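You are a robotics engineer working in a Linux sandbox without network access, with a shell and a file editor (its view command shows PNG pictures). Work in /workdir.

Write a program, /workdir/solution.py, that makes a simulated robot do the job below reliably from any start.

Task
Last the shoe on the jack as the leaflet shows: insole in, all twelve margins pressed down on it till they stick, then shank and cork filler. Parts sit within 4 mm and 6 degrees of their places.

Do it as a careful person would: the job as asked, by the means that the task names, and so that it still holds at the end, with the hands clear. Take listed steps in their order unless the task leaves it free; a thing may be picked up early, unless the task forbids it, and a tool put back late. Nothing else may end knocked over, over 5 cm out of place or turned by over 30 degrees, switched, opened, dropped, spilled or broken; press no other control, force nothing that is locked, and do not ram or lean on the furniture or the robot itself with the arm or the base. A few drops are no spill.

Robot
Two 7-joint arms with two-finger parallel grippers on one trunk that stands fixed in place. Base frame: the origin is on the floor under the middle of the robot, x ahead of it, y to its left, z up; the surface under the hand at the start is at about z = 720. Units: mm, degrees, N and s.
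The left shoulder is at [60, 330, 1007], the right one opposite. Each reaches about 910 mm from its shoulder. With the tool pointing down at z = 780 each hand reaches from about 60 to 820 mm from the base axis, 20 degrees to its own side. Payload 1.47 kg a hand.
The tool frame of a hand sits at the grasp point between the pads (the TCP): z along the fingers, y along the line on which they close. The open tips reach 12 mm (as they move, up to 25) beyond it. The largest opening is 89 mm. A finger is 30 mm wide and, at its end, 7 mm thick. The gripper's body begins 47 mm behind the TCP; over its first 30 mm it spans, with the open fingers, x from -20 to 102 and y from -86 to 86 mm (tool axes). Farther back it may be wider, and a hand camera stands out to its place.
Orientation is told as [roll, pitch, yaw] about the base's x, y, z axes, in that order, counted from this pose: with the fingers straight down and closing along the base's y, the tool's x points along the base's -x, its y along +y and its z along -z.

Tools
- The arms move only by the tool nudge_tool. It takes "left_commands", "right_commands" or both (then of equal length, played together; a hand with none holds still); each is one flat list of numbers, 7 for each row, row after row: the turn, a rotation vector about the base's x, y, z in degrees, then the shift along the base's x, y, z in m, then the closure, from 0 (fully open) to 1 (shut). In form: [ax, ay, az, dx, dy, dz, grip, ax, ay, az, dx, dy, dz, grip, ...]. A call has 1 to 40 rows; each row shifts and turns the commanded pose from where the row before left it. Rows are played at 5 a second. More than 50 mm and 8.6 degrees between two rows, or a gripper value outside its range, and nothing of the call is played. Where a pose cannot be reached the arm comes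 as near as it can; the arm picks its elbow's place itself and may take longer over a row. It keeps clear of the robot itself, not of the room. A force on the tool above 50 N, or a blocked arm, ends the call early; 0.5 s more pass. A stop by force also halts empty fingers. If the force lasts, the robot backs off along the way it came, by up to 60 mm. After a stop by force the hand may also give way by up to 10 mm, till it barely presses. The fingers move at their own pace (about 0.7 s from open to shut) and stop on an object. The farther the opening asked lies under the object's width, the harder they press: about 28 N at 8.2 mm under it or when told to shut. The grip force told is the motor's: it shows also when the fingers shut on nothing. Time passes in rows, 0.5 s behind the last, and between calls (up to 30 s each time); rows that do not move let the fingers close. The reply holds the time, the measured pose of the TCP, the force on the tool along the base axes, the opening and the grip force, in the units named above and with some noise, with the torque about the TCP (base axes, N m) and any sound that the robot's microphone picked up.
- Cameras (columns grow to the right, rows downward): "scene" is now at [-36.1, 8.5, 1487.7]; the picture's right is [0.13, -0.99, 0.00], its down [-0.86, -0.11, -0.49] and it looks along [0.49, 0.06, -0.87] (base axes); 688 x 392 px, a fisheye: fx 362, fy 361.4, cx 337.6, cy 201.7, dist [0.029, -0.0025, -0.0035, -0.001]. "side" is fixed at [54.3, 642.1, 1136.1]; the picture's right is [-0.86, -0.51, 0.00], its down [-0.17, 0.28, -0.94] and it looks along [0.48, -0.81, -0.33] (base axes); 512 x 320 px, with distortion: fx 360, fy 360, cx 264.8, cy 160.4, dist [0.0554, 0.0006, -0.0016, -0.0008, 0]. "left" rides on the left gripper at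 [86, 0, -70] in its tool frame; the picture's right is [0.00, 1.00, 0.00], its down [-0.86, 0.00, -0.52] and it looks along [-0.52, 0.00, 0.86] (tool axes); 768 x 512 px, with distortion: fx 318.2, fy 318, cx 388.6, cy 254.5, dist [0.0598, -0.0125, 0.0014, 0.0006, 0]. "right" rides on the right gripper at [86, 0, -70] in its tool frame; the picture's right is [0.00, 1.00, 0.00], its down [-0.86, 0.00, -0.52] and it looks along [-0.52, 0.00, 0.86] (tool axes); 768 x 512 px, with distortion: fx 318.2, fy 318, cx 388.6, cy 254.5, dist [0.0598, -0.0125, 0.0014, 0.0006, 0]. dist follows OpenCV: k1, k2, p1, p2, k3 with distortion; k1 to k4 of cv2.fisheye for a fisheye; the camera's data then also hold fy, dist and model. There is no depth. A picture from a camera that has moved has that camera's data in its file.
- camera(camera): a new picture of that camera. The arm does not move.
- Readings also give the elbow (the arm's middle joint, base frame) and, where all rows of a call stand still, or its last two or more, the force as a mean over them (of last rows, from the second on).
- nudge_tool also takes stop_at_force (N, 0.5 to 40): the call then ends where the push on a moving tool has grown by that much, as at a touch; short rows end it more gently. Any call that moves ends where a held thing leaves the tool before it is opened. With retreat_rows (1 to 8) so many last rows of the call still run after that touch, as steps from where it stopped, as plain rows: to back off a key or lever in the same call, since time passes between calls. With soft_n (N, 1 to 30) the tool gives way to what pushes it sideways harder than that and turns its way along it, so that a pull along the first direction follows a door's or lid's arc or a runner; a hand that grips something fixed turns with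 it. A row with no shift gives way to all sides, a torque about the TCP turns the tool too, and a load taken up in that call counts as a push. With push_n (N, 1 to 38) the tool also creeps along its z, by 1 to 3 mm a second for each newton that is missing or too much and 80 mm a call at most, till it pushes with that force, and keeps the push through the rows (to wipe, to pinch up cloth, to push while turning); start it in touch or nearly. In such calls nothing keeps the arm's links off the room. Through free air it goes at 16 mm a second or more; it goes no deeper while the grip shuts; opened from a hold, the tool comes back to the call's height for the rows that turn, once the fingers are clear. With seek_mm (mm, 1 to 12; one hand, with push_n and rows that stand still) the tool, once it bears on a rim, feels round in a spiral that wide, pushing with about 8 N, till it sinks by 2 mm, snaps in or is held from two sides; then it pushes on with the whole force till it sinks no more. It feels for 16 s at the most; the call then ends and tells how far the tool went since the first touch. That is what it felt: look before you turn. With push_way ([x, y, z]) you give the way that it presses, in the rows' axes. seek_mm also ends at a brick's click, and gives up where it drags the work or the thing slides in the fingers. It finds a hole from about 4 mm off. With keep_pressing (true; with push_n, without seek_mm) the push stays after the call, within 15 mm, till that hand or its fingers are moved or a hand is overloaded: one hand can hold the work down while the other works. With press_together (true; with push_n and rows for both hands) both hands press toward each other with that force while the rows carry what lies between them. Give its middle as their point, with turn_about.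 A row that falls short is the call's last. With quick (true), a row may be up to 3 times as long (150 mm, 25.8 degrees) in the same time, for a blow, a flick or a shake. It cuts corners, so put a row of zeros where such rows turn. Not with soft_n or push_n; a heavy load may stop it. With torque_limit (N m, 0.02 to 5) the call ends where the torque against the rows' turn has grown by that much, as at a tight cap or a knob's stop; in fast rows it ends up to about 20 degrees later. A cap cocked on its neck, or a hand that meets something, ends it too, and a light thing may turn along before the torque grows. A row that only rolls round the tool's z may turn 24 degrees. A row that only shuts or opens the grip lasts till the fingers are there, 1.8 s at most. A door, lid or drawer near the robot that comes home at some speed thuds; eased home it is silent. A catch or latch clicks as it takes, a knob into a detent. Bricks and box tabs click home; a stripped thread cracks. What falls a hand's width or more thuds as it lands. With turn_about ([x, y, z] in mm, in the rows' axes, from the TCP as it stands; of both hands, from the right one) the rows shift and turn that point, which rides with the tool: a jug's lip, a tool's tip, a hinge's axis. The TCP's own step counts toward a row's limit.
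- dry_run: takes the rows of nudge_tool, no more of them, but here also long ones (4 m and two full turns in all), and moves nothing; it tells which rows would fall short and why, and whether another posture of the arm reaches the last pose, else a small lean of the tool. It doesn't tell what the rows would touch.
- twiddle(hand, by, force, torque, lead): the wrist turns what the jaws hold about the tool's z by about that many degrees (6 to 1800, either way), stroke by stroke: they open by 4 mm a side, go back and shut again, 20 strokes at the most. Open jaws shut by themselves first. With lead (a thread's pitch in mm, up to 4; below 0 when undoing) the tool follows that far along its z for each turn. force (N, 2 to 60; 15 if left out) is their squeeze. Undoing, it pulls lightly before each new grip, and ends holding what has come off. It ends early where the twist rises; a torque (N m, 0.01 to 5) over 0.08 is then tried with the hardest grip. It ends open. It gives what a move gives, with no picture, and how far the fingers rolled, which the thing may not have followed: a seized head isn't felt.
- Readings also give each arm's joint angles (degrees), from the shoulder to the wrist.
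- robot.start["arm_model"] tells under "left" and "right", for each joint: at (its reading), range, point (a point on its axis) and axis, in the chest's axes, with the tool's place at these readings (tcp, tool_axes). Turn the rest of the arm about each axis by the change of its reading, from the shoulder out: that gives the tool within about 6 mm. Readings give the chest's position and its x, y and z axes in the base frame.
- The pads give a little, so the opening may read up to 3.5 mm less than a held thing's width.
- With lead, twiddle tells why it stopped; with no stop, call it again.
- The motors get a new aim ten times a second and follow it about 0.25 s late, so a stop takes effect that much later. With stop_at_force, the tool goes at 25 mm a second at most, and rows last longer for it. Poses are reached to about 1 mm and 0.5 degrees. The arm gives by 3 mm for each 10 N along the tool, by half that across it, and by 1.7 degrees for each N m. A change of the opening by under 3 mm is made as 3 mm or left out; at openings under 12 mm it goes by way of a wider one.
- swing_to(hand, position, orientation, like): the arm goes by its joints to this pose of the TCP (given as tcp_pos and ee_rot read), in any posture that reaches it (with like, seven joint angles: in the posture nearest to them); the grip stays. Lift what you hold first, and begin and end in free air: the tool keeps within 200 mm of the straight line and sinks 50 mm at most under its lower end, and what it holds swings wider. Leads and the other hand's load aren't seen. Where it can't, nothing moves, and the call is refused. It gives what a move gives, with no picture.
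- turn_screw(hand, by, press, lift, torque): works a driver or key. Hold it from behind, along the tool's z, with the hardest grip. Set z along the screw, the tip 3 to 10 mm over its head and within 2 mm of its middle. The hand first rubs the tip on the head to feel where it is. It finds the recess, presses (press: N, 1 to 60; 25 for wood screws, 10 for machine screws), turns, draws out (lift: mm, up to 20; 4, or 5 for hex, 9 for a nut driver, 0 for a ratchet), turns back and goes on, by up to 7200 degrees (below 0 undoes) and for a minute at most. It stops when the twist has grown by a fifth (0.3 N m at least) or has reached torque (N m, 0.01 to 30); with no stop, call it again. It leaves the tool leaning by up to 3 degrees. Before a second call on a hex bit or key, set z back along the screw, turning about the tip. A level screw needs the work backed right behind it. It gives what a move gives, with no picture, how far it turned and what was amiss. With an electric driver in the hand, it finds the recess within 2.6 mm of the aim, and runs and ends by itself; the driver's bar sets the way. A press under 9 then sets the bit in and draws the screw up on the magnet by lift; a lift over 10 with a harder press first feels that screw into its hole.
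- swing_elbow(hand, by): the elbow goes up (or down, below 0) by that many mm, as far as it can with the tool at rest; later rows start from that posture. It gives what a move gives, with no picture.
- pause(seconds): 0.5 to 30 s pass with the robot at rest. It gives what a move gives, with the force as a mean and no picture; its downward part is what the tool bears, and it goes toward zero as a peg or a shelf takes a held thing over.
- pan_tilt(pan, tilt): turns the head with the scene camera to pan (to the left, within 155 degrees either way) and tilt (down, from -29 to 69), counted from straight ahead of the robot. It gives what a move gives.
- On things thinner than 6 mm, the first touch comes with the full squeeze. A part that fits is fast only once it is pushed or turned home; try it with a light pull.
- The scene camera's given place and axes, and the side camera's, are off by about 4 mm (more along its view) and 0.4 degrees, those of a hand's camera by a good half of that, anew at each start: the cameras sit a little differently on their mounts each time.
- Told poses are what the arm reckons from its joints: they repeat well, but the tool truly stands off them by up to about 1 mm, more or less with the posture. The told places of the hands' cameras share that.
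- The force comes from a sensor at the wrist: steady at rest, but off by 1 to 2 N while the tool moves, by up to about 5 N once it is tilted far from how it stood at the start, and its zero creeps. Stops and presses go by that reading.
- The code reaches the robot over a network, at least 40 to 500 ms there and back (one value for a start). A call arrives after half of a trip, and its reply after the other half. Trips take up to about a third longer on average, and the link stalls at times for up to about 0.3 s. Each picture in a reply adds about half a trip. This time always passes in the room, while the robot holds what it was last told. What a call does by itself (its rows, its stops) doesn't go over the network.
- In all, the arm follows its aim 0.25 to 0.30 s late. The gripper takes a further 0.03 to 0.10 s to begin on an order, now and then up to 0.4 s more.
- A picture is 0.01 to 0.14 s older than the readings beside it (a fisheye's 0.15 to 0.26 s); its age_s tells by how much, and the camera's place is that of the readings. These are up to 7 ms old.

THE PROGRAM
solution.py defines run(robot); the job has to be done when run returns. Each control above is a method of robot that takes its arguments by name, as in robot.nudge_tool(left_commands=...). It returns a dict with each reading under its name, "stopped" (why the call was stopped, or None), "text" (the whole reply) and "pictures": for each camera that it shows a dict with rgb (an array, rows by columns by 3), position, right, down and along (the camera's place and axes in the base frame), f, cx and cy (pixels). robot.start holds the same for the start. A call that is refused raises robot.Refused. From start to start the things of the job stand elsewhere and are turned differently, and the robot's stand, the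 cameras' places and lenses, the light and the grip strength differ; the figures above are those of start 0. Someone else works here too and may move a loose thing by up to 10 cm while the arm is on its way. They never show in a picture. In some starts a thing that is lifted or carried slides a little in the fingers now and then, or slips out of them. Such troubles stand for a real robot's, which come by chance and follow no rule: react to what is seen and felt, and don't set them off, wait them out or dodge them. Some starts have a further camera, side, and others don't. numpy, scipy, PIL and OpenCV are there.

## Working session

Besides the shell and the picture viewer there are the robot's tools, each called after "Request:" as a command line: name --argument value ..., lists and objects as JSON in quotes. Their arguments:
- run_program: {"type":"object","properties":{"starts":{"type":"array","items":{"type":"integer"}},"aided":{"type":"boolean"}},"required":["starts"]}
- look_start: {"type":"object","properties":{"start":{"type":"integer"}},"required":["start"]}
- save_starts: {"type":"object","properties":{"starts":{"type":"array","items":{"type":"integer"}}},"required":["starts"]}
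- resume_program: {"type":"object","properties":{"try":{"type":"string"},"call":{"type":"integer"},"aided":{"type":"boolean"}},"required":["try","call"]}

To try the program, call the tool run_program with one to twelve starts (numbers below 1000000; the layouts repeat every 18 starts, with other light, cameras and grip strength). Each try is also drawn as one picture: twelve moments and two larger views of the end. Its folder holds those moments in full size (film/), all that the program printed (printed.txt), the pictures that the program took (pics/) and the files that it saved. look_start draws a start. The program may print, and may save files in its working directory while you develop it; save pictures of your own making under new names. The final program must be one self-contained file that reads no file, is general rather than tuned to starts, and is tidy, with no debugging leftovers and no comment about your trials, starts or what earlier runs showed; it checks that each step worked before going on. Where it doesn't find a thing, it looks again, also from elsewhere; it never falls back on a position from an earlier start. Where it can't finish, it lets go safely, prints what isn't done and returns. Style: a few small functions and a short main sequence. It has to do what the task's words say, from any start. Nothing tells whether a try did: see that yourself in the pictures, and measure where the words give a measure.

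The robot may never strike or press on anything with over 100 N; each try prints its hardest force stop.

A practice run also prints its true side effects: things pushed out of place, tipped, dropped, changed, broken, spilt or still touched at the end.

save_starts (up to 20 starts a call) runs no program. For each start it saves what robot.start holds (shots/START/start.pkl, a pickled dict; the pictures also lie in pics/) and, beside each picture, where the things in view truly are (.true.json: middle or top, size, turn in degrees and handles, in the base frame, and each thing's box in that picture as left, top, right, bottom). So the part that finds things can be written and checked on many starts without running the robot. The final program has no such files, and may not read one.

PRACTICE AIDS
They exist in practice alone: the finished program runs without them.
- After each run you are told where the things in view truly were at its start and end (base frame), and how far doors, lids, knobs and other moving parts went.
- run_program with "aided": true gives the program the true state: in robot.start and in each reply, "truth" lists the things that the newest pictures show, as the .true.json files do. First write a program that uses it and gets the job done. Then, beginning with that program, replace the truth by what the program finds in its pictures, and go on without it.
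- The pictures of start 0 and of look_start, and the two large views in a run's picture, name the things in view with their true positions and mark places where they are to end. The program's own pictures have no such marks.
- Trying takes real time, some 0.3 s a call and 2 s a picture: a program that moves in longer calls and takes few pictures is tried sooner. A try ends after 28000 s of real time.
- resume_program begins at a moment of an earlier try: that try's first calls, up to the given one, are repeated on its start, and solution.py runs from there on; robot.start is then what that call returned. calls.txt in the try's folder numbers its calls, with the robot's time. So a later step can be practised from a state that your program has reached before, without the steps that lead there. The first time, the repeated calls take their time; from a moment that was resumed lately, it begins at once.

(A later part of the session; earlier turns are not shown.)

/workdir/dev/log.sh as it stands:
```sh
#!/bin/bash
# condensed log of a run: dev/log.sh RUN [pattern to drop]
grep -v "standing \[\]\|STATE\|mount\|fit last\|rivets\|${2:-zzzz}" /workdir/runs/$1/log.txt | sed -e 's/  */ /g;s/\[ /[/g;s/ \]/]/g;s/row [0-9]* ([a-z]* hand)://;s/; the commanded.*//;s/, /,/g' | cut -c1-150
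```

Request:
run_program --starts '[1,8,10,12]' --aided true

```text
start 1: the program ran to its end; ended at 378 s after 208 calls; force stops 0; side effects: none; picture: runs/035_start1/film.png
truly, at the start (base frame, mm): riveted insole board middle [428.0, 123.0, 754.0], turned 16.0 degrees; wooden shank middle [321.0, -200.0, 752.0], turned 16.0 degrees; cork filler middle [463.0, -161.0, 752.0], turned 16.0 degrees; jack shoe inner waist margin middle [393.0, 8.0, 848.0], turned to 102.0 degrees (shut 0.0, open 102.0); jack shoe inner quarter margin middle [329.0, 9.0, 847.0], turned to 102.0 degrees (shut 0.0, open 102.0); jack shoe inner ball margin middle [462.0, 22.0, 849.0], turned to 102.0 degrees (shut 0.0, open 102.0); jack shoe inner heel corner margin middle [284.0, 6.0, 847.0], turned to 102.0 degrees (shut 0.0, open 102.0); jack shoe outer waist margin middle [393.0, -65.0, 847.0], turned to 102.0 degrees (shut 0.0, open 102.0); jack shoe outer quarter margin middle [328.0, -61.0, 846.0], turned to 102.0 degrees (shut 0.0, open 102.0); jack shoe heel back margin middle [266.0, -25.0, 847.0], turned to 102.0 degrees (shut 0.0, open 102.0); jack shoe inner toe margin middle [525.0, 14.0, 847.0], turned to 102.0 degrees (shut 0.0, open 102.0); jack shoe outer heel corner margin middle [284.0, -55.0, 847.0], turned to 102.0 degrees (shut 0.0, open 102.0); jack shoe outer ball margin middle [464.0, -74.0, 848.0], turned to 102.0 degrees (shut 0.0, open 102.0); jack shoe outer toe margin middle [525.0, -58.0, 847.0], turned to 102.0 degrees (shut 0.0, open 102.0); jack shoe toe tip margin middle [558.0, -22.0, 846.0], turned to 102.0 degrees (shut 0.0, open 102.0); insole rest middle [428.0, 123.0, 735.0], turned 16.0 degrees
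truly, at the end (base frame, mm): riveted insole board middle [411.0, -25.0, 838.0], turned -1.0 degrees; wooden shank middle [374.0, -26.0, 839.0], turned -1.0 degrees; cork filler middle [487.0, -25.0, 839.0], turned 0.0 degrees; jack shoe outer quarter margin middle [329.0, -48.0, 839.0], turned to 0.5 degrees (shut 0.0, open 102.0); filler rest middle [398.0, -179.0, 735.0], turned 16.0 degrees; jack shoe outer waist margin middle [394.0, -52.0, 839.0], turned to 0.5 degrees (shut 0.0, open 102.0); jack shoe outer heel corner margin middle [291.0, -43.0, 839.0], turned to 0.5 degrees (shut 0.0, open 102.0); jack shoe outer ball margin middle [464.0, -59.0, 839.0], turned to 0.5 degrees (shut 0.0, open 102.0); jack shoe heel back margin middle [280.0, -25.0, 839.0], turned to 0.5 degrees (shut 0.0, open 102.0); lasted black shoe middle [515.0, 590.0, 786.0], turned -90.0 degrees; jack shoe inner heel corner margin middle [291.0, -7.0, 839.0], turned to 0.5 degrees (shut 0.0, open 102.0); insole rest middle [428.0, 123.0, 735.0], turned 16.0 degrees; jack shoe inner quarter margin middle [328.0, -4.0, 839.0], turned to 0.5 degrees (shut 0.0, open 102.0); jack shoe inner waist margin middle [394.0, -7.0, 839.0], turned to 0.5 degrees (shut 0.0, open 102.0); jack shoe outer toe margin middle [520.0, -47.0, 839.0], turned to 0.5 degrees (shut 0.0, open 102.0); jack shoe inner ball margin middle [465.0, 7.0, 839.0], turned to 0.5 degrees (shut 0.0, open 102.0)
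truly, parts that move: jack shoe inner waist margin turns from 0 (shut) to 102 (open) degrees: 102 at the start, -0 to 118 on the way, 0.5 at the end; jack shoe inner quarter margin turns from 0 (shut) to 102 (open) degrees: 102 at the start, -0 to 102.1 on the way, 0.5 at the end; jack shoe inner ball margin turns from 0 (shut) to 102 (open) degrees: 102 at the start, -0 to 102 on the way, 0.5 at the end; jack shoe inner heel corner margin turns from 0 (shut) to 102 (open) degrees: 102 at the start, -0 to 102 on the way, 0.5 at the end; jack shoe outer waist margin turns from 0 (shut) to 102 (open) degrees: 102 at the start, -0 to 114.3 on the way, 0.5 at the end; jack shoe outer quarter margin turns from 0 (shut) to 102 (open) degrees: 102 at the start, -0 to 102 on the way, 0.5 at the end; jack shoe heel back margin turns from 0 (shut) to 102 (open) degrees: 102 at the start, -0 to 102 on the way, 0.5 at the end; jack shoe inner toe margin turns from 0 (shut) to 102 (open) degrees: 102 at the start, -0 to 102 on the way, 0.5 at the end
[]

start 8: the program ran to its end; ended at 401 s after 226 calls; force stops 0; side effects: none; picture: runs/035_start8/film.png
truly, at the start (base frame, mm): riveted insole board middle [458.0, 168.0, 754.0], turned -10.0 degrees; wooden shank middle [414.0, -150.0, 752.0], turned -25.0 degrees; cork filler middle [547.0, -213.0, 752.0], turned -25.0 degrees; jack shoe inner quarter margin middle [429.0, 9.0, 847.0], turned to 102.0 degrees (shut 0.0, open 102.0); jack shoe inner waist margin middle [493.0, 8.0, 848.0], turned to 102.0 degrees (shut 0.0, open 102.0); jack shoe inner heel corner margin middle [384.0, 6.0, 847.0], turned to 102.0 degrees (shut 0.0, open 102.0); jack shoe inner ball margin middle [562.0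, 22.0, 849.0], turned to 102.0 degrees (shut 0.0, open 102.0); jack shoe heel back margin middle [366.0, -25.0, 847.0], turned to 102.0 degrees (shut 0.0, open 102.0); jack shoe outer quarter margin middle [428.0, -61.0, 846.0], turned to 102.0 degrees (shut 0.0, open 102.0); jack shoe outer heel corner margin middle [384.0, -55.0, 847.0], turned to 102.0 degrees (shut 0.0, open 102.0); jack shoe outer waist margin middle [493.0, -65.0, 847.0], turned to 102.0 degrees (shut 0.0, open 102.0); jack shoe inner toe margin middle [625.0, 14.0, 847.0], turned to 102.0 degrees (shut 0.0, open 102.0); jack shoe outer ball margin middle [564.0, -74.0, 848.0], turned to 102.0 degrees (shut 0.0, open 102.0); insole rest middle [458.0, 169.0, 735.0], turned -10.0 degrees; jack shoe outer toe margin middle [625.0, -58.0, 847.0], turned to 102.0 degrees (shut 0.0, open 102.0); jack shoe toe tip margin middle [658.0, -22.0, 846.0], turned to 102.0 degrees (shut 0.0, open 102.0)
truly, at the end (base frame, mm): riveted insole board middle [513.0, -25.0, 838.0], turned -1.0 degrees; wooden shank middle [476.0, -27.0, 839.0], turned -1.0 degrees; cork filler middle [585.0, -25.0, 839.0], turned 0.0 degrees; jack shoe outer heel corner margin middle [391.0, -43.0, 839.0], turned to 0.5 degrees (shut 0.0, open 102.0); jack shoe outer quarter margin middle [429.0, -48.0, 839.0], turned to 0.5 degrees (shut 0.0, open 102.0); jack shoe heel back margin middle [380.0, -25.0, 839.0], turned to 0.5 degrees (shut 0.0, open 102.0); insole rest middle [458.0, 170.0, 735.0], turned -10.0 degrees; filler rest middle [486.0, -185.0, 735.0], turned -25.0 degrees; jack shoe outer waist margin middle [494.0, -52.0, 839.0], turned to 0.5 degrees (shut 0.0, open 102.0); jack shoe inner heel corner margin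 middle [391.0, -7.0, 839.0], turned to 0.5 degrees (shut 0.0, open 102.0); jack shoe inner quarter margin middle [428.0, -4.0, 839.0], turned to 0.5 degrees (shut 0.0, open 102.0); jack shoe outer ball margin middle [564.0, -59.0, 839.0], turned to 0.5 degrees (shut 0.0, open 102.0); jack shoe inner waist margin middle [494.0, -7.0, 839.0], turned to 0.5 degrees (shut 0.0, open 102.0)
truly, parts that move: jack shoe inner quarter margin turns from 0 (shut) to 102 (open) degrees: 102 at the start, -0 to 102 on the way, 0.5 at the end; jack shoe inner waist margin turns from 0 (shut) to 102 (open) degrees: 102 at the start, -0 to 114.2 on the way, 0.5 at the end; jack shoe inner heel corner margin turns from 0 (shut) to 102 (open) degrees: 102 at the start, -0 to 102 on the way, 0.5 at the end; jack shoe inner ball margin turns from 0 (shut) to 102 (open) degrees: 102 at the start, -0 to 102 on the way, 0.5 at the end; jack shoe heel back margin turns from 0 (shut) to 102 (open) degrees: 102 at the start, -0 to 102 on the way, 0.5 at the end; jack shoe outer quarter margin turns from 0 (shut) to 102 (open) degrees: 102 at the start, -0 to 102 on the way, 0.5 at the end; jack shoe outer heel corner margin turns from 0 (shut) to 102 (open) degrees: 102 at the start, -0 to 102 on the way, 0.5 at the end; jack shoe outer waist margin turns from 0 (shut) to 102 (open) degrees: 102 at the start, -0 to 114.8 on the way, 0.5 at the end
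[]

start 10: the program ran to its end; ended at 339 s after 217 calls; force stops 0; side effects: none; picture: runs/035_start10/film.png
truly, at the start (base frame, mm): riveted insole board middle [437.0, 177.0, 754.0], turned 14.0 degrees; wooden shank middle [395.0, -124.0, 752.0], turned -19.0 degrees; cork filler middle [533.0, -173.0, 752.0], turned -19.0 degrees; jack shoe outer waist margin middle [443.0, -15.0, 847.0], turned to 102.0 degrees (shut 0.0, open 102.0); jack shoe outer quarter margin middle [378.0, -11.0, 846.0], turned to 102.0 degrees (shut 0.0, open 102.0); jack shoe outer ball margin middle [514.0, -24.0, 848.0], turned to 102.0 degrees (shut 0.0, open 102.0); jack shoe outer heel corner margin middle [334.0, -5.0, 847.0], turned to 102.0 degrees (shut 0.0, open 102.0); jack shoe inner quarter margin middle [379.0, 59.0, 847.0], turned to 102.0 degrees (shut 0.0, open 102.0); jack shoe inner heel corner margin middle [334.0, 56.0, 847.0], turned to 102.0 degrees (shut 0.0, open 102.0); jack shoe outer toe margin middle [575.0, -8.0, 847.0], turned to 102.0 degrees (shut 0.0, open 102.0); jack shoe inner waist margin middle [443.0, 58.0, 848.0], turned to 102.0 degrees (shut 0.0, open 102.0); jack shoe heel back margin middle [316.0, 25.0, 847.0], turned to 102.0 degrees (shut 0.0, open 102.0); filler rest middle [470.0, -150.0, 735.0], turned -19.0 degrees; jack shoe inner ball margin middle [512.0, 72.0, 849.0], turned to 102.0 degrees (shut 0.0, open 102.0); jack shoe toe tip margin middle [608.0, 28.0, 846.0], turned to 102.0 degrees (shut 0.0, open 102.0); jack shoe inner toe margin middle [575.0, 64.0, 847.0], turned to 102.0 degrees (shut 0.0, open 102.0)
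truly, at the end (base frame, mm): riveted insole board middle [463.0, 25.0, 838.0], turned 0.0 degrees; wooden shank middle [427.0, 23.0, 839.0], turned -1.0 degrees; cork filler middle [537.0, 24.0, 839.0], turned 0.0 degrees; jack shoe inner heel corner margin middle [341.0, 43.0, 839.0], turned to 0.5 degrees (shut 0.0, open 102.0); jack shoe inner quarter margin middle [378.0, 46.0, 839.0], turned to 0.5 degrees (shut 0.0, open 102.0); insole rest middle [437.0, 177.0, 735.0], turned 14.0 degrees; jack shoe heel back margin middle [330.0, 25.0, 839.0], turned to 0.5 degrees (shut 0.0, open 102.0); jack shoe inner waist margin middle [444.0, 43.0, 839.0], turned to 0.5 degrees (shut 0.0, open 102.0); jack shoe outer heel corner margin middle [341.0, 7.0, 839.0], turned to 0.5 degrees (shut 0.0, open 102.0); filler rest middle [470.0, -150.0, 735.0], turned -19.0 degrees; jack shoe inner ball margin middle [515.0, 57.0, 839.0], turned to 0.5 degrees (shut 0.0, open 102.0); jack shoe outer quarter margin middle [379.0, 2.0, 839.0], turned to 0.5 degrees (shut 0.0, open 102.0); jack shoe outer waist margin middle [444.0, -2.0, 839.0], turned to 0.5 degrees (shut 0.0, open 102.0); jack shoe inner toe margin middle [570.0, 52.0, 839.0], turned to 0.5 degrees (shut 0.0, open 102.0); jack shoe outer ball margin middle [514.0, -9.0, 839.0], turned to 0.5 degrees (shut 0.0, open 102.0)
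truly, parts that move: jack shoe outer waist margin turns from 0 (shut) to 102 (open) degrees: 102 at the start, -0 to 114.8 on the way, 0.5 at the end; jack shoe outer quarter margin turns from 0 (shut) to 102 (open) degrees: 102 at the start, -0 to 102 on the way, 0.5 at the end; jack shoe outer ball margin turns from 0 (shut) to 102 (open) degrees: 102 at the start, -0 to 102 on the way, 0.5 at the end; jack shoe outer heel corner margin turns from 0 (shut) to 102 (open) degrees: 102 at the start, -0 to 102 on the way, 0.5 at the end; jack shoe inner quarter margin turns from 0 (shut) to 102 (open) degrees: 102 at the start, -0 to 102 on the way, 0.5 at the end; jack shoe inner heel corner margin turns from 0 (shut) to 102 (open) degrees: 102 at the start, -0 to 102 on the way, 0.5 at the end; jack shoe outer toe margin turns from 0 (shut) to 102 (open) degrees: 102 at the start, -0 to 102 on the way, 0.5 at the end; jack shoe inner waist margin turns from 0 (shut) to 102 (open) degrees: 102 at the start, -0 to 115.1 on the way, 0.5 at the end
[]

start 12: the program ran to its end; ended at 575 s after 416 calls; force stops 0; side effects: none; picture: runs/035_start12/film.png
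truly, at the start (base frame, mm): riveted insole board middle [586.0, 17.0, 754.0], turned -38.0 degrees; wooden shank middle [361.0, -118.0, 752.0], turned -22.0 degrees; cork filler middle [497.0, -174.0, 752.0], turned -22.0 degrees; jack shoe inner heel corner margin middle [488.0, 15.0, 847.0], turned to 102.0 degrees (shut 0.0, open 102.0); jack shoe heel back margin middle [453.0, 6.0, 847.0], turned to 102.0 degrees (shut 0.0, open 102.0); jack shoe outer heel corner margin middle [445.0, -28.0, 847.0], turned to 102.0 degrees (shut 0.0, open 102.0); jack shoe inner quarter margin middle [522.0, -14.0, 847.0], turned to 102.0 degrees (shut 0.0, open 102.0); jack shoe outer quarter margin middle [472.0, -63.0, 846.0], turned to 102.0 degrees (shut 0.0, open 102.0); jack shoe inner waist margin middle [566.0, -61.0, 848.0], turned to 102.0 degrees (shut 0.0, open 102.0); jack shoe outer waist margin middle [515.0, -111.0, 847.0], turned to 102.0 degrees (shut 0.0, open 102.0); jack shoe inner ball margin middle [625.0, -99.0, 849.0], turned to 102.0 degrees (shut 0.0, open 102.0); insole rest middle [586.0, 18.0, 735.0], turned -38.0 degrees; jack shoe outer ball margin middle [559.0, -168.0, 848.0], turned to 102.0 degrees (shut 0.0, open 102.0); jack shoe outer toe margin middle [613.0, -201.0, 847.0], turned to 102.0 degrees (shut 0.0, open 102.0); filler rest middle [435.0, -148.0, 735.0], turned -22.0 degrees; jack shoe inner toe margin middle [664.0, -149.0, 847.0], turned to 102.0 degrees (shut 0.0, open 102.0)
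truly, at the end (base frame, mm): riveted insole board middle [556.0, -97.0, 838.0], turned -45.0 degrees; wooden shank middle [528.0, -67.0, 842.0], turned -46.0 degrees; cork filler middle [497.0, -174.0, 752.0], turned -22.0 degrees; jack shoe outer ball margin middle [569.0, -158.0, 839.0], turned to 0.5 degrees (shut 0.0, open 102.0); jack shoe outer waist margin middle [525.0, -103.0, 839.0], turned to 0.5 degrees (shut 0.0, open 102.0); jack shoe outer toe margin middle [617.0, -189.0, 839.0], turned to 0.5 degrees (shut 0.0, open 102.0); jack shoe outer quarter margin middle [481.0, -55.0, 839.0], turned to 0.5 degrees (shut 0.0, open 102.0); filler rest middle [435.0, -148.0, 735.0], turned -22.0 degrees; jack shoe outer heel corner margin middle [458.0, -24.0, 839.0], turned to 0.5 degrees (shut 0.0, open 102.0); jack shoe inner waist margin middle [557.0, -72.0, 839.0], turned to 0.5 degrees (shut 0.0, open 102.0); jack shoe toe tip margin middle [653.0, -189.0, 839.0], turned to 0.5 degrees (shut 0.0, open 102.0); jack shoe heel back margin middle [463.0, -3.0, 839.0], turned to 0.5 degrees (shut 0.0, open 102.0); jack shoe inner ball margin middle [617.0, -112.0, 839.0], turned to 0.5 degrees (shut 0.0, open 102.0); jack shoe inner quarter margin middle [512.0, -22.0, 839.0], turned to 0.5 degrees (shut 0.0, open 102.0); jack shoe inner toe margin middle [652.0, -154.0, 839.0], turned to 0.5 degrees (shut 0.0, open 102.0); jack shoe inner heel corner margin middle [483.0, 2.0, 839.0], turned to 0.5 degrees (shut 0.0, open 102.0)
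truly, parts that move: jack shoe inner heel corner margin turns from 0 (shut) to 102 (open) degrees: 102 at the start, -0 to 102.9 on the way, 0.5 at the end; jack shoe heel back margin turns from 0 (shut) to 102 (open) degrees: 102 at the start, -0 to 102 on the way, 0.5 at the end; jack shoe outer heel corner margin turns from 0 (shut) to 102 (open) degrees: 102 at the start, -0 to 103.4 on the way, 0.5 at the end; jack shoe inner quarter margin turns from 0 (shut) to 102 (open) degrees: 102 at the start, -0 to 102 on the way, 0.5 at the end; jack shoe outer quarter margin turns from 0 (shut) to 102 (open) degrees: 102 at the start, -0 to 102 on the way, 0.5 at the end; jack shoe inner waist margin turns from 0 (shut) to 102 (open) degrees: 102 at the start, -0 to 102 on the way, 0.5 at the end; jack shoe outer waist margin turns from 0 (shut) to 102 (open) degrees: 102 at the start, -0 to 102 on the way, 0.5 at the end; jack shoe inner ball margin turns from 0 (shut) to 102 (open) degrees: 102 at the start, -0 to 102 on the way, 0.5 at the end
['Not done: shank, cork filler (the shank could not be picked up)\n']
```

```bash
cd /workdir && for s in 1 8 10 12; do echo == $s; bash dev/log.sh 035_start$s | sed -n '/DROP/,/settle/p' | grep -v " fit \|w 0.0 touch" | cut -c1-120 | head -42; done; bash dev/log.sh 035_start12 | sed -n '/settle shank/,$p' | head -30
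```

```text
== 1
47 DROP late slide insole -5.0
 48 t 81.7 left [385.5,-28.2,871.7] [-0.4,0.3,-3.1] F [-0.2,0.3,0.6] w 55.7  touch 
50 put insole True place [413.6 -25.4 837.4 0.1 -0. 0.]
53 refit insole [-1.2 0.2 -4.1 -0.2 -1.4 0.4]
53 settle insole True
161 DROP late slide shank -8.1
 162 t 294.9 right [371.4,-26.7,865.8] [2.2,-0.1,-1.0] F [0.5,-0.4,0.3] w 16.1  touch 
164 put shank True place [374.7 -26.4 841.4 -0.8 -0. 0.]
 167 t 306.3 right [374.0,-26.9,866.6] [0.1,0.2,-1.1] F [0.4,-0.2,0.1] w 0.0  touch 
 168 t 309.2 right [374.5,-26.4,866.5] [0.1,0.1,-1.1] F [0.0,-1.0,2.4] w 0.0 
169 rub [374.7 -26.4 866.4 -1. 0. 0.] 4 None
172 refit shank [0.2 0.7 0.7 0.1 0.3 -0.4]
172 settle shank True
194 DROP late slide cork filler 6.1
 195 t 353.8 right [482.3,-23.7,865.7] [-1.4,0.5,2.7] F [0.5,-0.7,-0.1] w 47.3  touch 
197 put cork filler True place [486.2 -25.4 841.4 -0.4 -0. 0.]
 200 t 365.3 right [487.0,-25.3,866.7] [0.3,0.1,2.7] F [0.6,-0.4,-0.3] w 0.0  touch 
 201 t 368.2 right [487.4,-24.8,866.7] [0.4,-0.1,2.7] F [0.5,-0.9,4.3] w 0.0 
202 rub [486.2 -25.4 866.4 2.7 0. 0.] 4 None
205 refit cork filler [1.1 0.7 0.4 0.8 -1.1 1.4]
205 settle cork filler True
== 8
47 DROP late slide insole 9.4
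 48 t 76.6 left [489.2,-28.5,871.8] [-0.2,-0.1,-2.9] F [-0.1,0.9,0.0] w 55.7  touch 
50 put insole True place [511.7 -25.2 837.4 0.1 0. 0.]
53 refit insole [0.6 -0.1 -2.8 -0.4 -0.5 0.2]
53 settle insole True
161 DROP late slide shank -7.1
 162 t 285.3 right [472.7,-27.5,864.9] [2.8,-0.2,-0.1] F [-0.3,0.3,1.0] w 16.1  touch 
164 put shank True place [475.5 -26.9 841.4 -0.3 0. 0.]
 167 t 295.9 right [475.4,-26.1,870.0] [-0.2,0.0,-0.4] F [-0.1,0.3,0.8] w 0.0  touch 
 168 t 298.7 right [475.6,-25.9,870.0] [-0.2,0.0,-0.4] F [-0.8,-0.1,2.7] w 0.0 
169 rub [475.5 -26.9 866.4 -0.6 0. 0.] 4 None
172 refit shank [-2.6 2.8 1.2 -0.3 -1.7 -6.6]
 175 t 309.8 right [472.7,-24.4,870.1] [-0.3,0.0,-0.6] F [-0.4,0.1,0.8] w 0.0  touch 
 176 t 312.6 right [472.4,-24.3,870.1] [-0.2,-0.1,-0.6] F [0.0,0.0,3.0] w 0.0 
 177 t 314.8 right [475.1,-27.5,867.7] [-0.2,-0.1,-0.6] F [-0.4,0.3,0.1] w 0.0 
178 rub [472.9 -24.2 866.4 -0.6 0. 0.] 2.5 [2.9 -3.1 -0. 0.3 -0. 0.]
181 refit shank [1. 0.2 -0.3 -0.4 0.5 -0.4]
181 settle shank True
203 DROP late slide cork filler -3.6
 204 t 360.8 right [577.0,-23.4,863.9] [-1.1,0.4,3.2] F [-0.5,0.1,1.5] w 47.1  touch 
206 put cork filler True place [584.3 -24.4 841.4 0.1 0. 0.]
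 209 t 372.1 right [584.2,-25.0,865.8] [0.0,-0.3,3.2] F [-0.1,0.0,0.5] w 0.0  touch 
 210 t 374.9 right [584.4,-24.9,865.8] [0.1,-0.3,3.2] F [-2.2,-0.7,5.1] w 0.0 
211 rub [584.3 -24.4 866.4 3.2 0. 0.] 4 None
214 refit cork filler [-2.3 -0.1 -0.4 0.7 -0.5 1.1]
 217 t 386.6 right [582.9,-24.3,865.6] [-0.2,0.0,3.3] F [0.0,-0.2,0.8] w 0.0  touch 
 218 t 389.4 right [583.3,-24.6,865.5] [-0.1,0.0,3.3] F [-0.3,1.3,2.6] w 0.0 
 219 t 391.2 right [585.6,-24.5,865.7] [-0.2,0.1,2.8] F [-0.4,0.3,0.8] w 0.0 
220 rub [582. -24.5 866.4 3.2 0. 0.] 2.5 [2.7 0.1 -0. -0.7 0. -0.]
223 refit cork filler [0.7 -0.8 -0.7 0.5 -0.4 1.3]
223 settle cork filler True
== 10
47 DROP late slide insole 7.7
 48 t 63.7 left [439.0,22.1,871.3] [0.3,-0.5,-2.8] F [0.2,0.6,-0.1] w 55.6  touch 
50 put insole True place [462.2 25.9 837.4 0.1 0. 0.]
53 refit insole [0.4 0.4 -3.2 -0.3 -0.1 -0.1]
53 settle insole True
161 DROP late slide shank 9.1
 162 t 251.5 right [430.3,21.2,864.9] [2.7,0.0,-0.9] F [-0.1,-0.2,0.4] w 16.1  touch 
164 put shank True place [426.6 22.3 841.4 -1. -0. 0.]
 167 t 261.1 right [426.9,22.5,870.1] [0.0,0.0,-0.9] F [-0.4,-0.2,0.7] w 0.0  touch 
 168 t 263.7 right [427.2,22.8,870.0] [0.1,-0.1,-0.9] F [-0.3,-0.8,5.2] w 0.0 
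169 rub [426.6 22.3 866.4 -0.8 0. 0.] 4 None
172 refit shank [4.2 0. 4.2 -0.1 0.2 -0.4]
 175 t 273.7 right [430.7,22.5,870.0] [-0.1,0.0,-0.9] F [-0.1,-0.2,1.1] w 0.0  touch 
 176 t 276.3 right [430.8,22.5,870.0] [0.0,0.0,-0.9] F [-0.3,-0.3,3.4] w 0.0 
 177 t 278.4 right [426.0,22.4,867.2] [-0.1,0.0,-0.9] F [0.1,-0.2,0.3] w 0.0 
178 rub [430.8 22.3 866.4 -0.8 0. 0.] 2.5 [-4.6 0.1 -0. 0.1 -0. -0.]
181 refit shank [0.9 0.2 -0.2 -0.2 -0.2 -0.1]
181 settle shank True
203 DROP late slide cork filler 7.9
 204 t 318.7 right [532.1,24.0,864.1] [-0.6,0.8,2.2] F [-0.3,0.0,0.8] w 47.3  touch 
206 put cork filler True place [536.3 22.8 841.4 -0.6 -0. 0.]
 209 t 329.3 right [536.7,23.3,865.6] [0.0,-0.1,2.2] F [0.5,0.4,0.8] w 0.0  touch 
 210 t 332.0 right [536.7,23.3,865.6] [0.1,0.0,2.2] F [-0.8,-0.6,3.8] w 0.0 
211 rub [536.3 22.8 866.4 2.2 0. 0.] 4 None
214 refit cork filler [1.7 -0.1 -0.6 -0.2 -0.6 1.7]
214 settle cork filler True
== 12
48 DROP late slide insole -7.1
 49 t 65.4 left [478.7,-20.4,876.1] [0.5,-0.6,-45.6] F [-0.2,0.3,0.2] w 60.5  touch 
51 put insole True place [556.6 -98.3 837.4 -45.1 -0. 0.]
54 refit insole [-1.1 0.6 -3.9 -0. -0.6 2.6]
54 settle insole True
162 DROP late slide shank -7.3
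 163 t 250.3 right [525.0,-69.3,865.0] [2.6,-0.1,-45.1] F [0.2,0.2,0.6] w 15.5  touch 
165 put shank True place [527.8 -71.1 841.4 -45.2 -0. 0.]
 168 t 259.8 right [528.0,-70.7,870.4] [-0.1,0.0,-45.1] F [-0.1,0.2,0.3] w 0.0  touch 
 169 t 262.4 right [528.3,-70.6,870.3] [0.1,-0.1,-45.2] F [-0.2,-0.5,4.5] w 0.0 
170 rub [527.8 -71.1 866.4 -45.1 0. 0.] 4 None
173 refit shank [-2.9 3.6 0.3 -0.1 -2.5 -20.3]
173 settle shank False
173 settle shank False
179 recognise shank up [528.7 -66.5 844. -45.2 0. -29.9] shares 0.91 0.00 3 true [528.0,-67.0,842.0] yaw -45.0 tilt 26
180 plan right 0 0 shift None at [-41.5 2.7 -0.1] clear -26.3 
183 fit shank [530.2 -67.4 840.7 -45.7 -2.6 -26.8] share 0.83 true [528.0,-67.0,842.0] yaw -45.0 tilt 26
183 refit shank [1.6 2. -2.7 -1.7 -2. 3.2]
 185 t 282.1 right [530.4,-67.7,865.5] [0.3,-0.2,-45.6] F [-0.7,-0.4,1.1] w 22.5  touch 
185 took shank w 22.5 None
191 recognise shank up [528.5 -66.8 844.2 -45.1 0.2 -29.] shares 0.92 0.00 3 true [528.0,-67.0,842.0] yaw -45.0 tilt 25
192 plan right 0 0 shift None at [-41.4 2.3 -0.] clear -26.3 
195 fit shank [529.7 -67.1 841.5 -45.7 -2. -26.3] share 0.87 true [528.0,-67.0,842.0] yaw -45.0 tilt 25
195 refit shank [1.1 1.8 -2. -1.6 -1.7 2.8]
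 197 t 298.2 right [530.0,-67.0,865.5] [-0.2,-0.1,-45.6] F [-0.4,0.1,0.8] w 23.2  touch 
197 took shank w 23.2 None
203 recognise shank up [529.1 -66.6 843.3 -45.1 0.1 -28.8] shares 0.93 0.00 3 true [528.0,-67.0,842.0] yaw -45.0 tilt 25
204 plan right 0 0 shift None at [-41.1 2.9 -0.] clear -26.6 stuck
207 fit shank [529.9 -67.3 841.3 -45.7 -2.3 -26.1] share 0.88 true [528.0,-67.0,842.0] yaw -45.0 tilt 25
207 refit shank [1. 1. -1.8 -1.6 -1.8 2.7]
 209 t 314.2 right [529.9,-67.0,865.4] [0.1,-0.1,-45.7] F [0.1,0.3,0.6] w 23.2  touch 
209 took shank w 23.2 None
215 recognise shank up [528.9 -66.6 843.8 -45. 0.4 -28.7] shares 0.93 0.00 3 true [528.0,-67.0,842.0] yaw -45.0 tilt 25
216 plan right 0 0 shift None at [-41.3 2.7 0.] clear -26.3 stuck
219 fit shank [530.1 -67.1 841.4 -45.6 -2.2 -26.6] share 0.90 true [528.0,-67.0,842.0] yaw -45.0 tilt 25
219 refit shank [1.2 1.6 -1.9 -1.7 -1.9 2.2]
 221 t 329.1 right [530.5,-66.8,865.4] [0.1,-0.2,-45.5] F [0.0,0.1,0.5] w 22.8  touch 
221 took shank w 22.8 None
227 recognise shank up [528.4 -66.9 844.8 -45.1 0.4 -29.] shares 0.92 0.00 3 true [528.0,-67.0,842.0] yaw -45.0 tilt 25
228 plan right 0 0 shift None at [-41.4 2.2 -0.] clear -26.4 stuck
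231 fit shank [529.9 -67.3 841. -45.6 -2.3 -26.9] share 0.84 true [528.0,-67.0,842.0] yaw -45.0 tilt 25
231 refit shank [1.6 2.7 -3.3 -2. -2.4 3.3]
 233 t 344.2 right [529.9,-67.6,865.4] [0.0,-0.1,-45.7] F [-0.2,0.0,0.5] w 22.5  touch 
```

```bash
cd /workdir && ls && wc -l src/*.py
```

```text
dev
pics
runs
shots
solution.py
src
src_v1
src_v2
src_v3
start0
tab.py
   83 src/a_head.py
  235 src/b_vision.py
  147 src/c_motion.py
  489 src/d_task.py
  954 total
```

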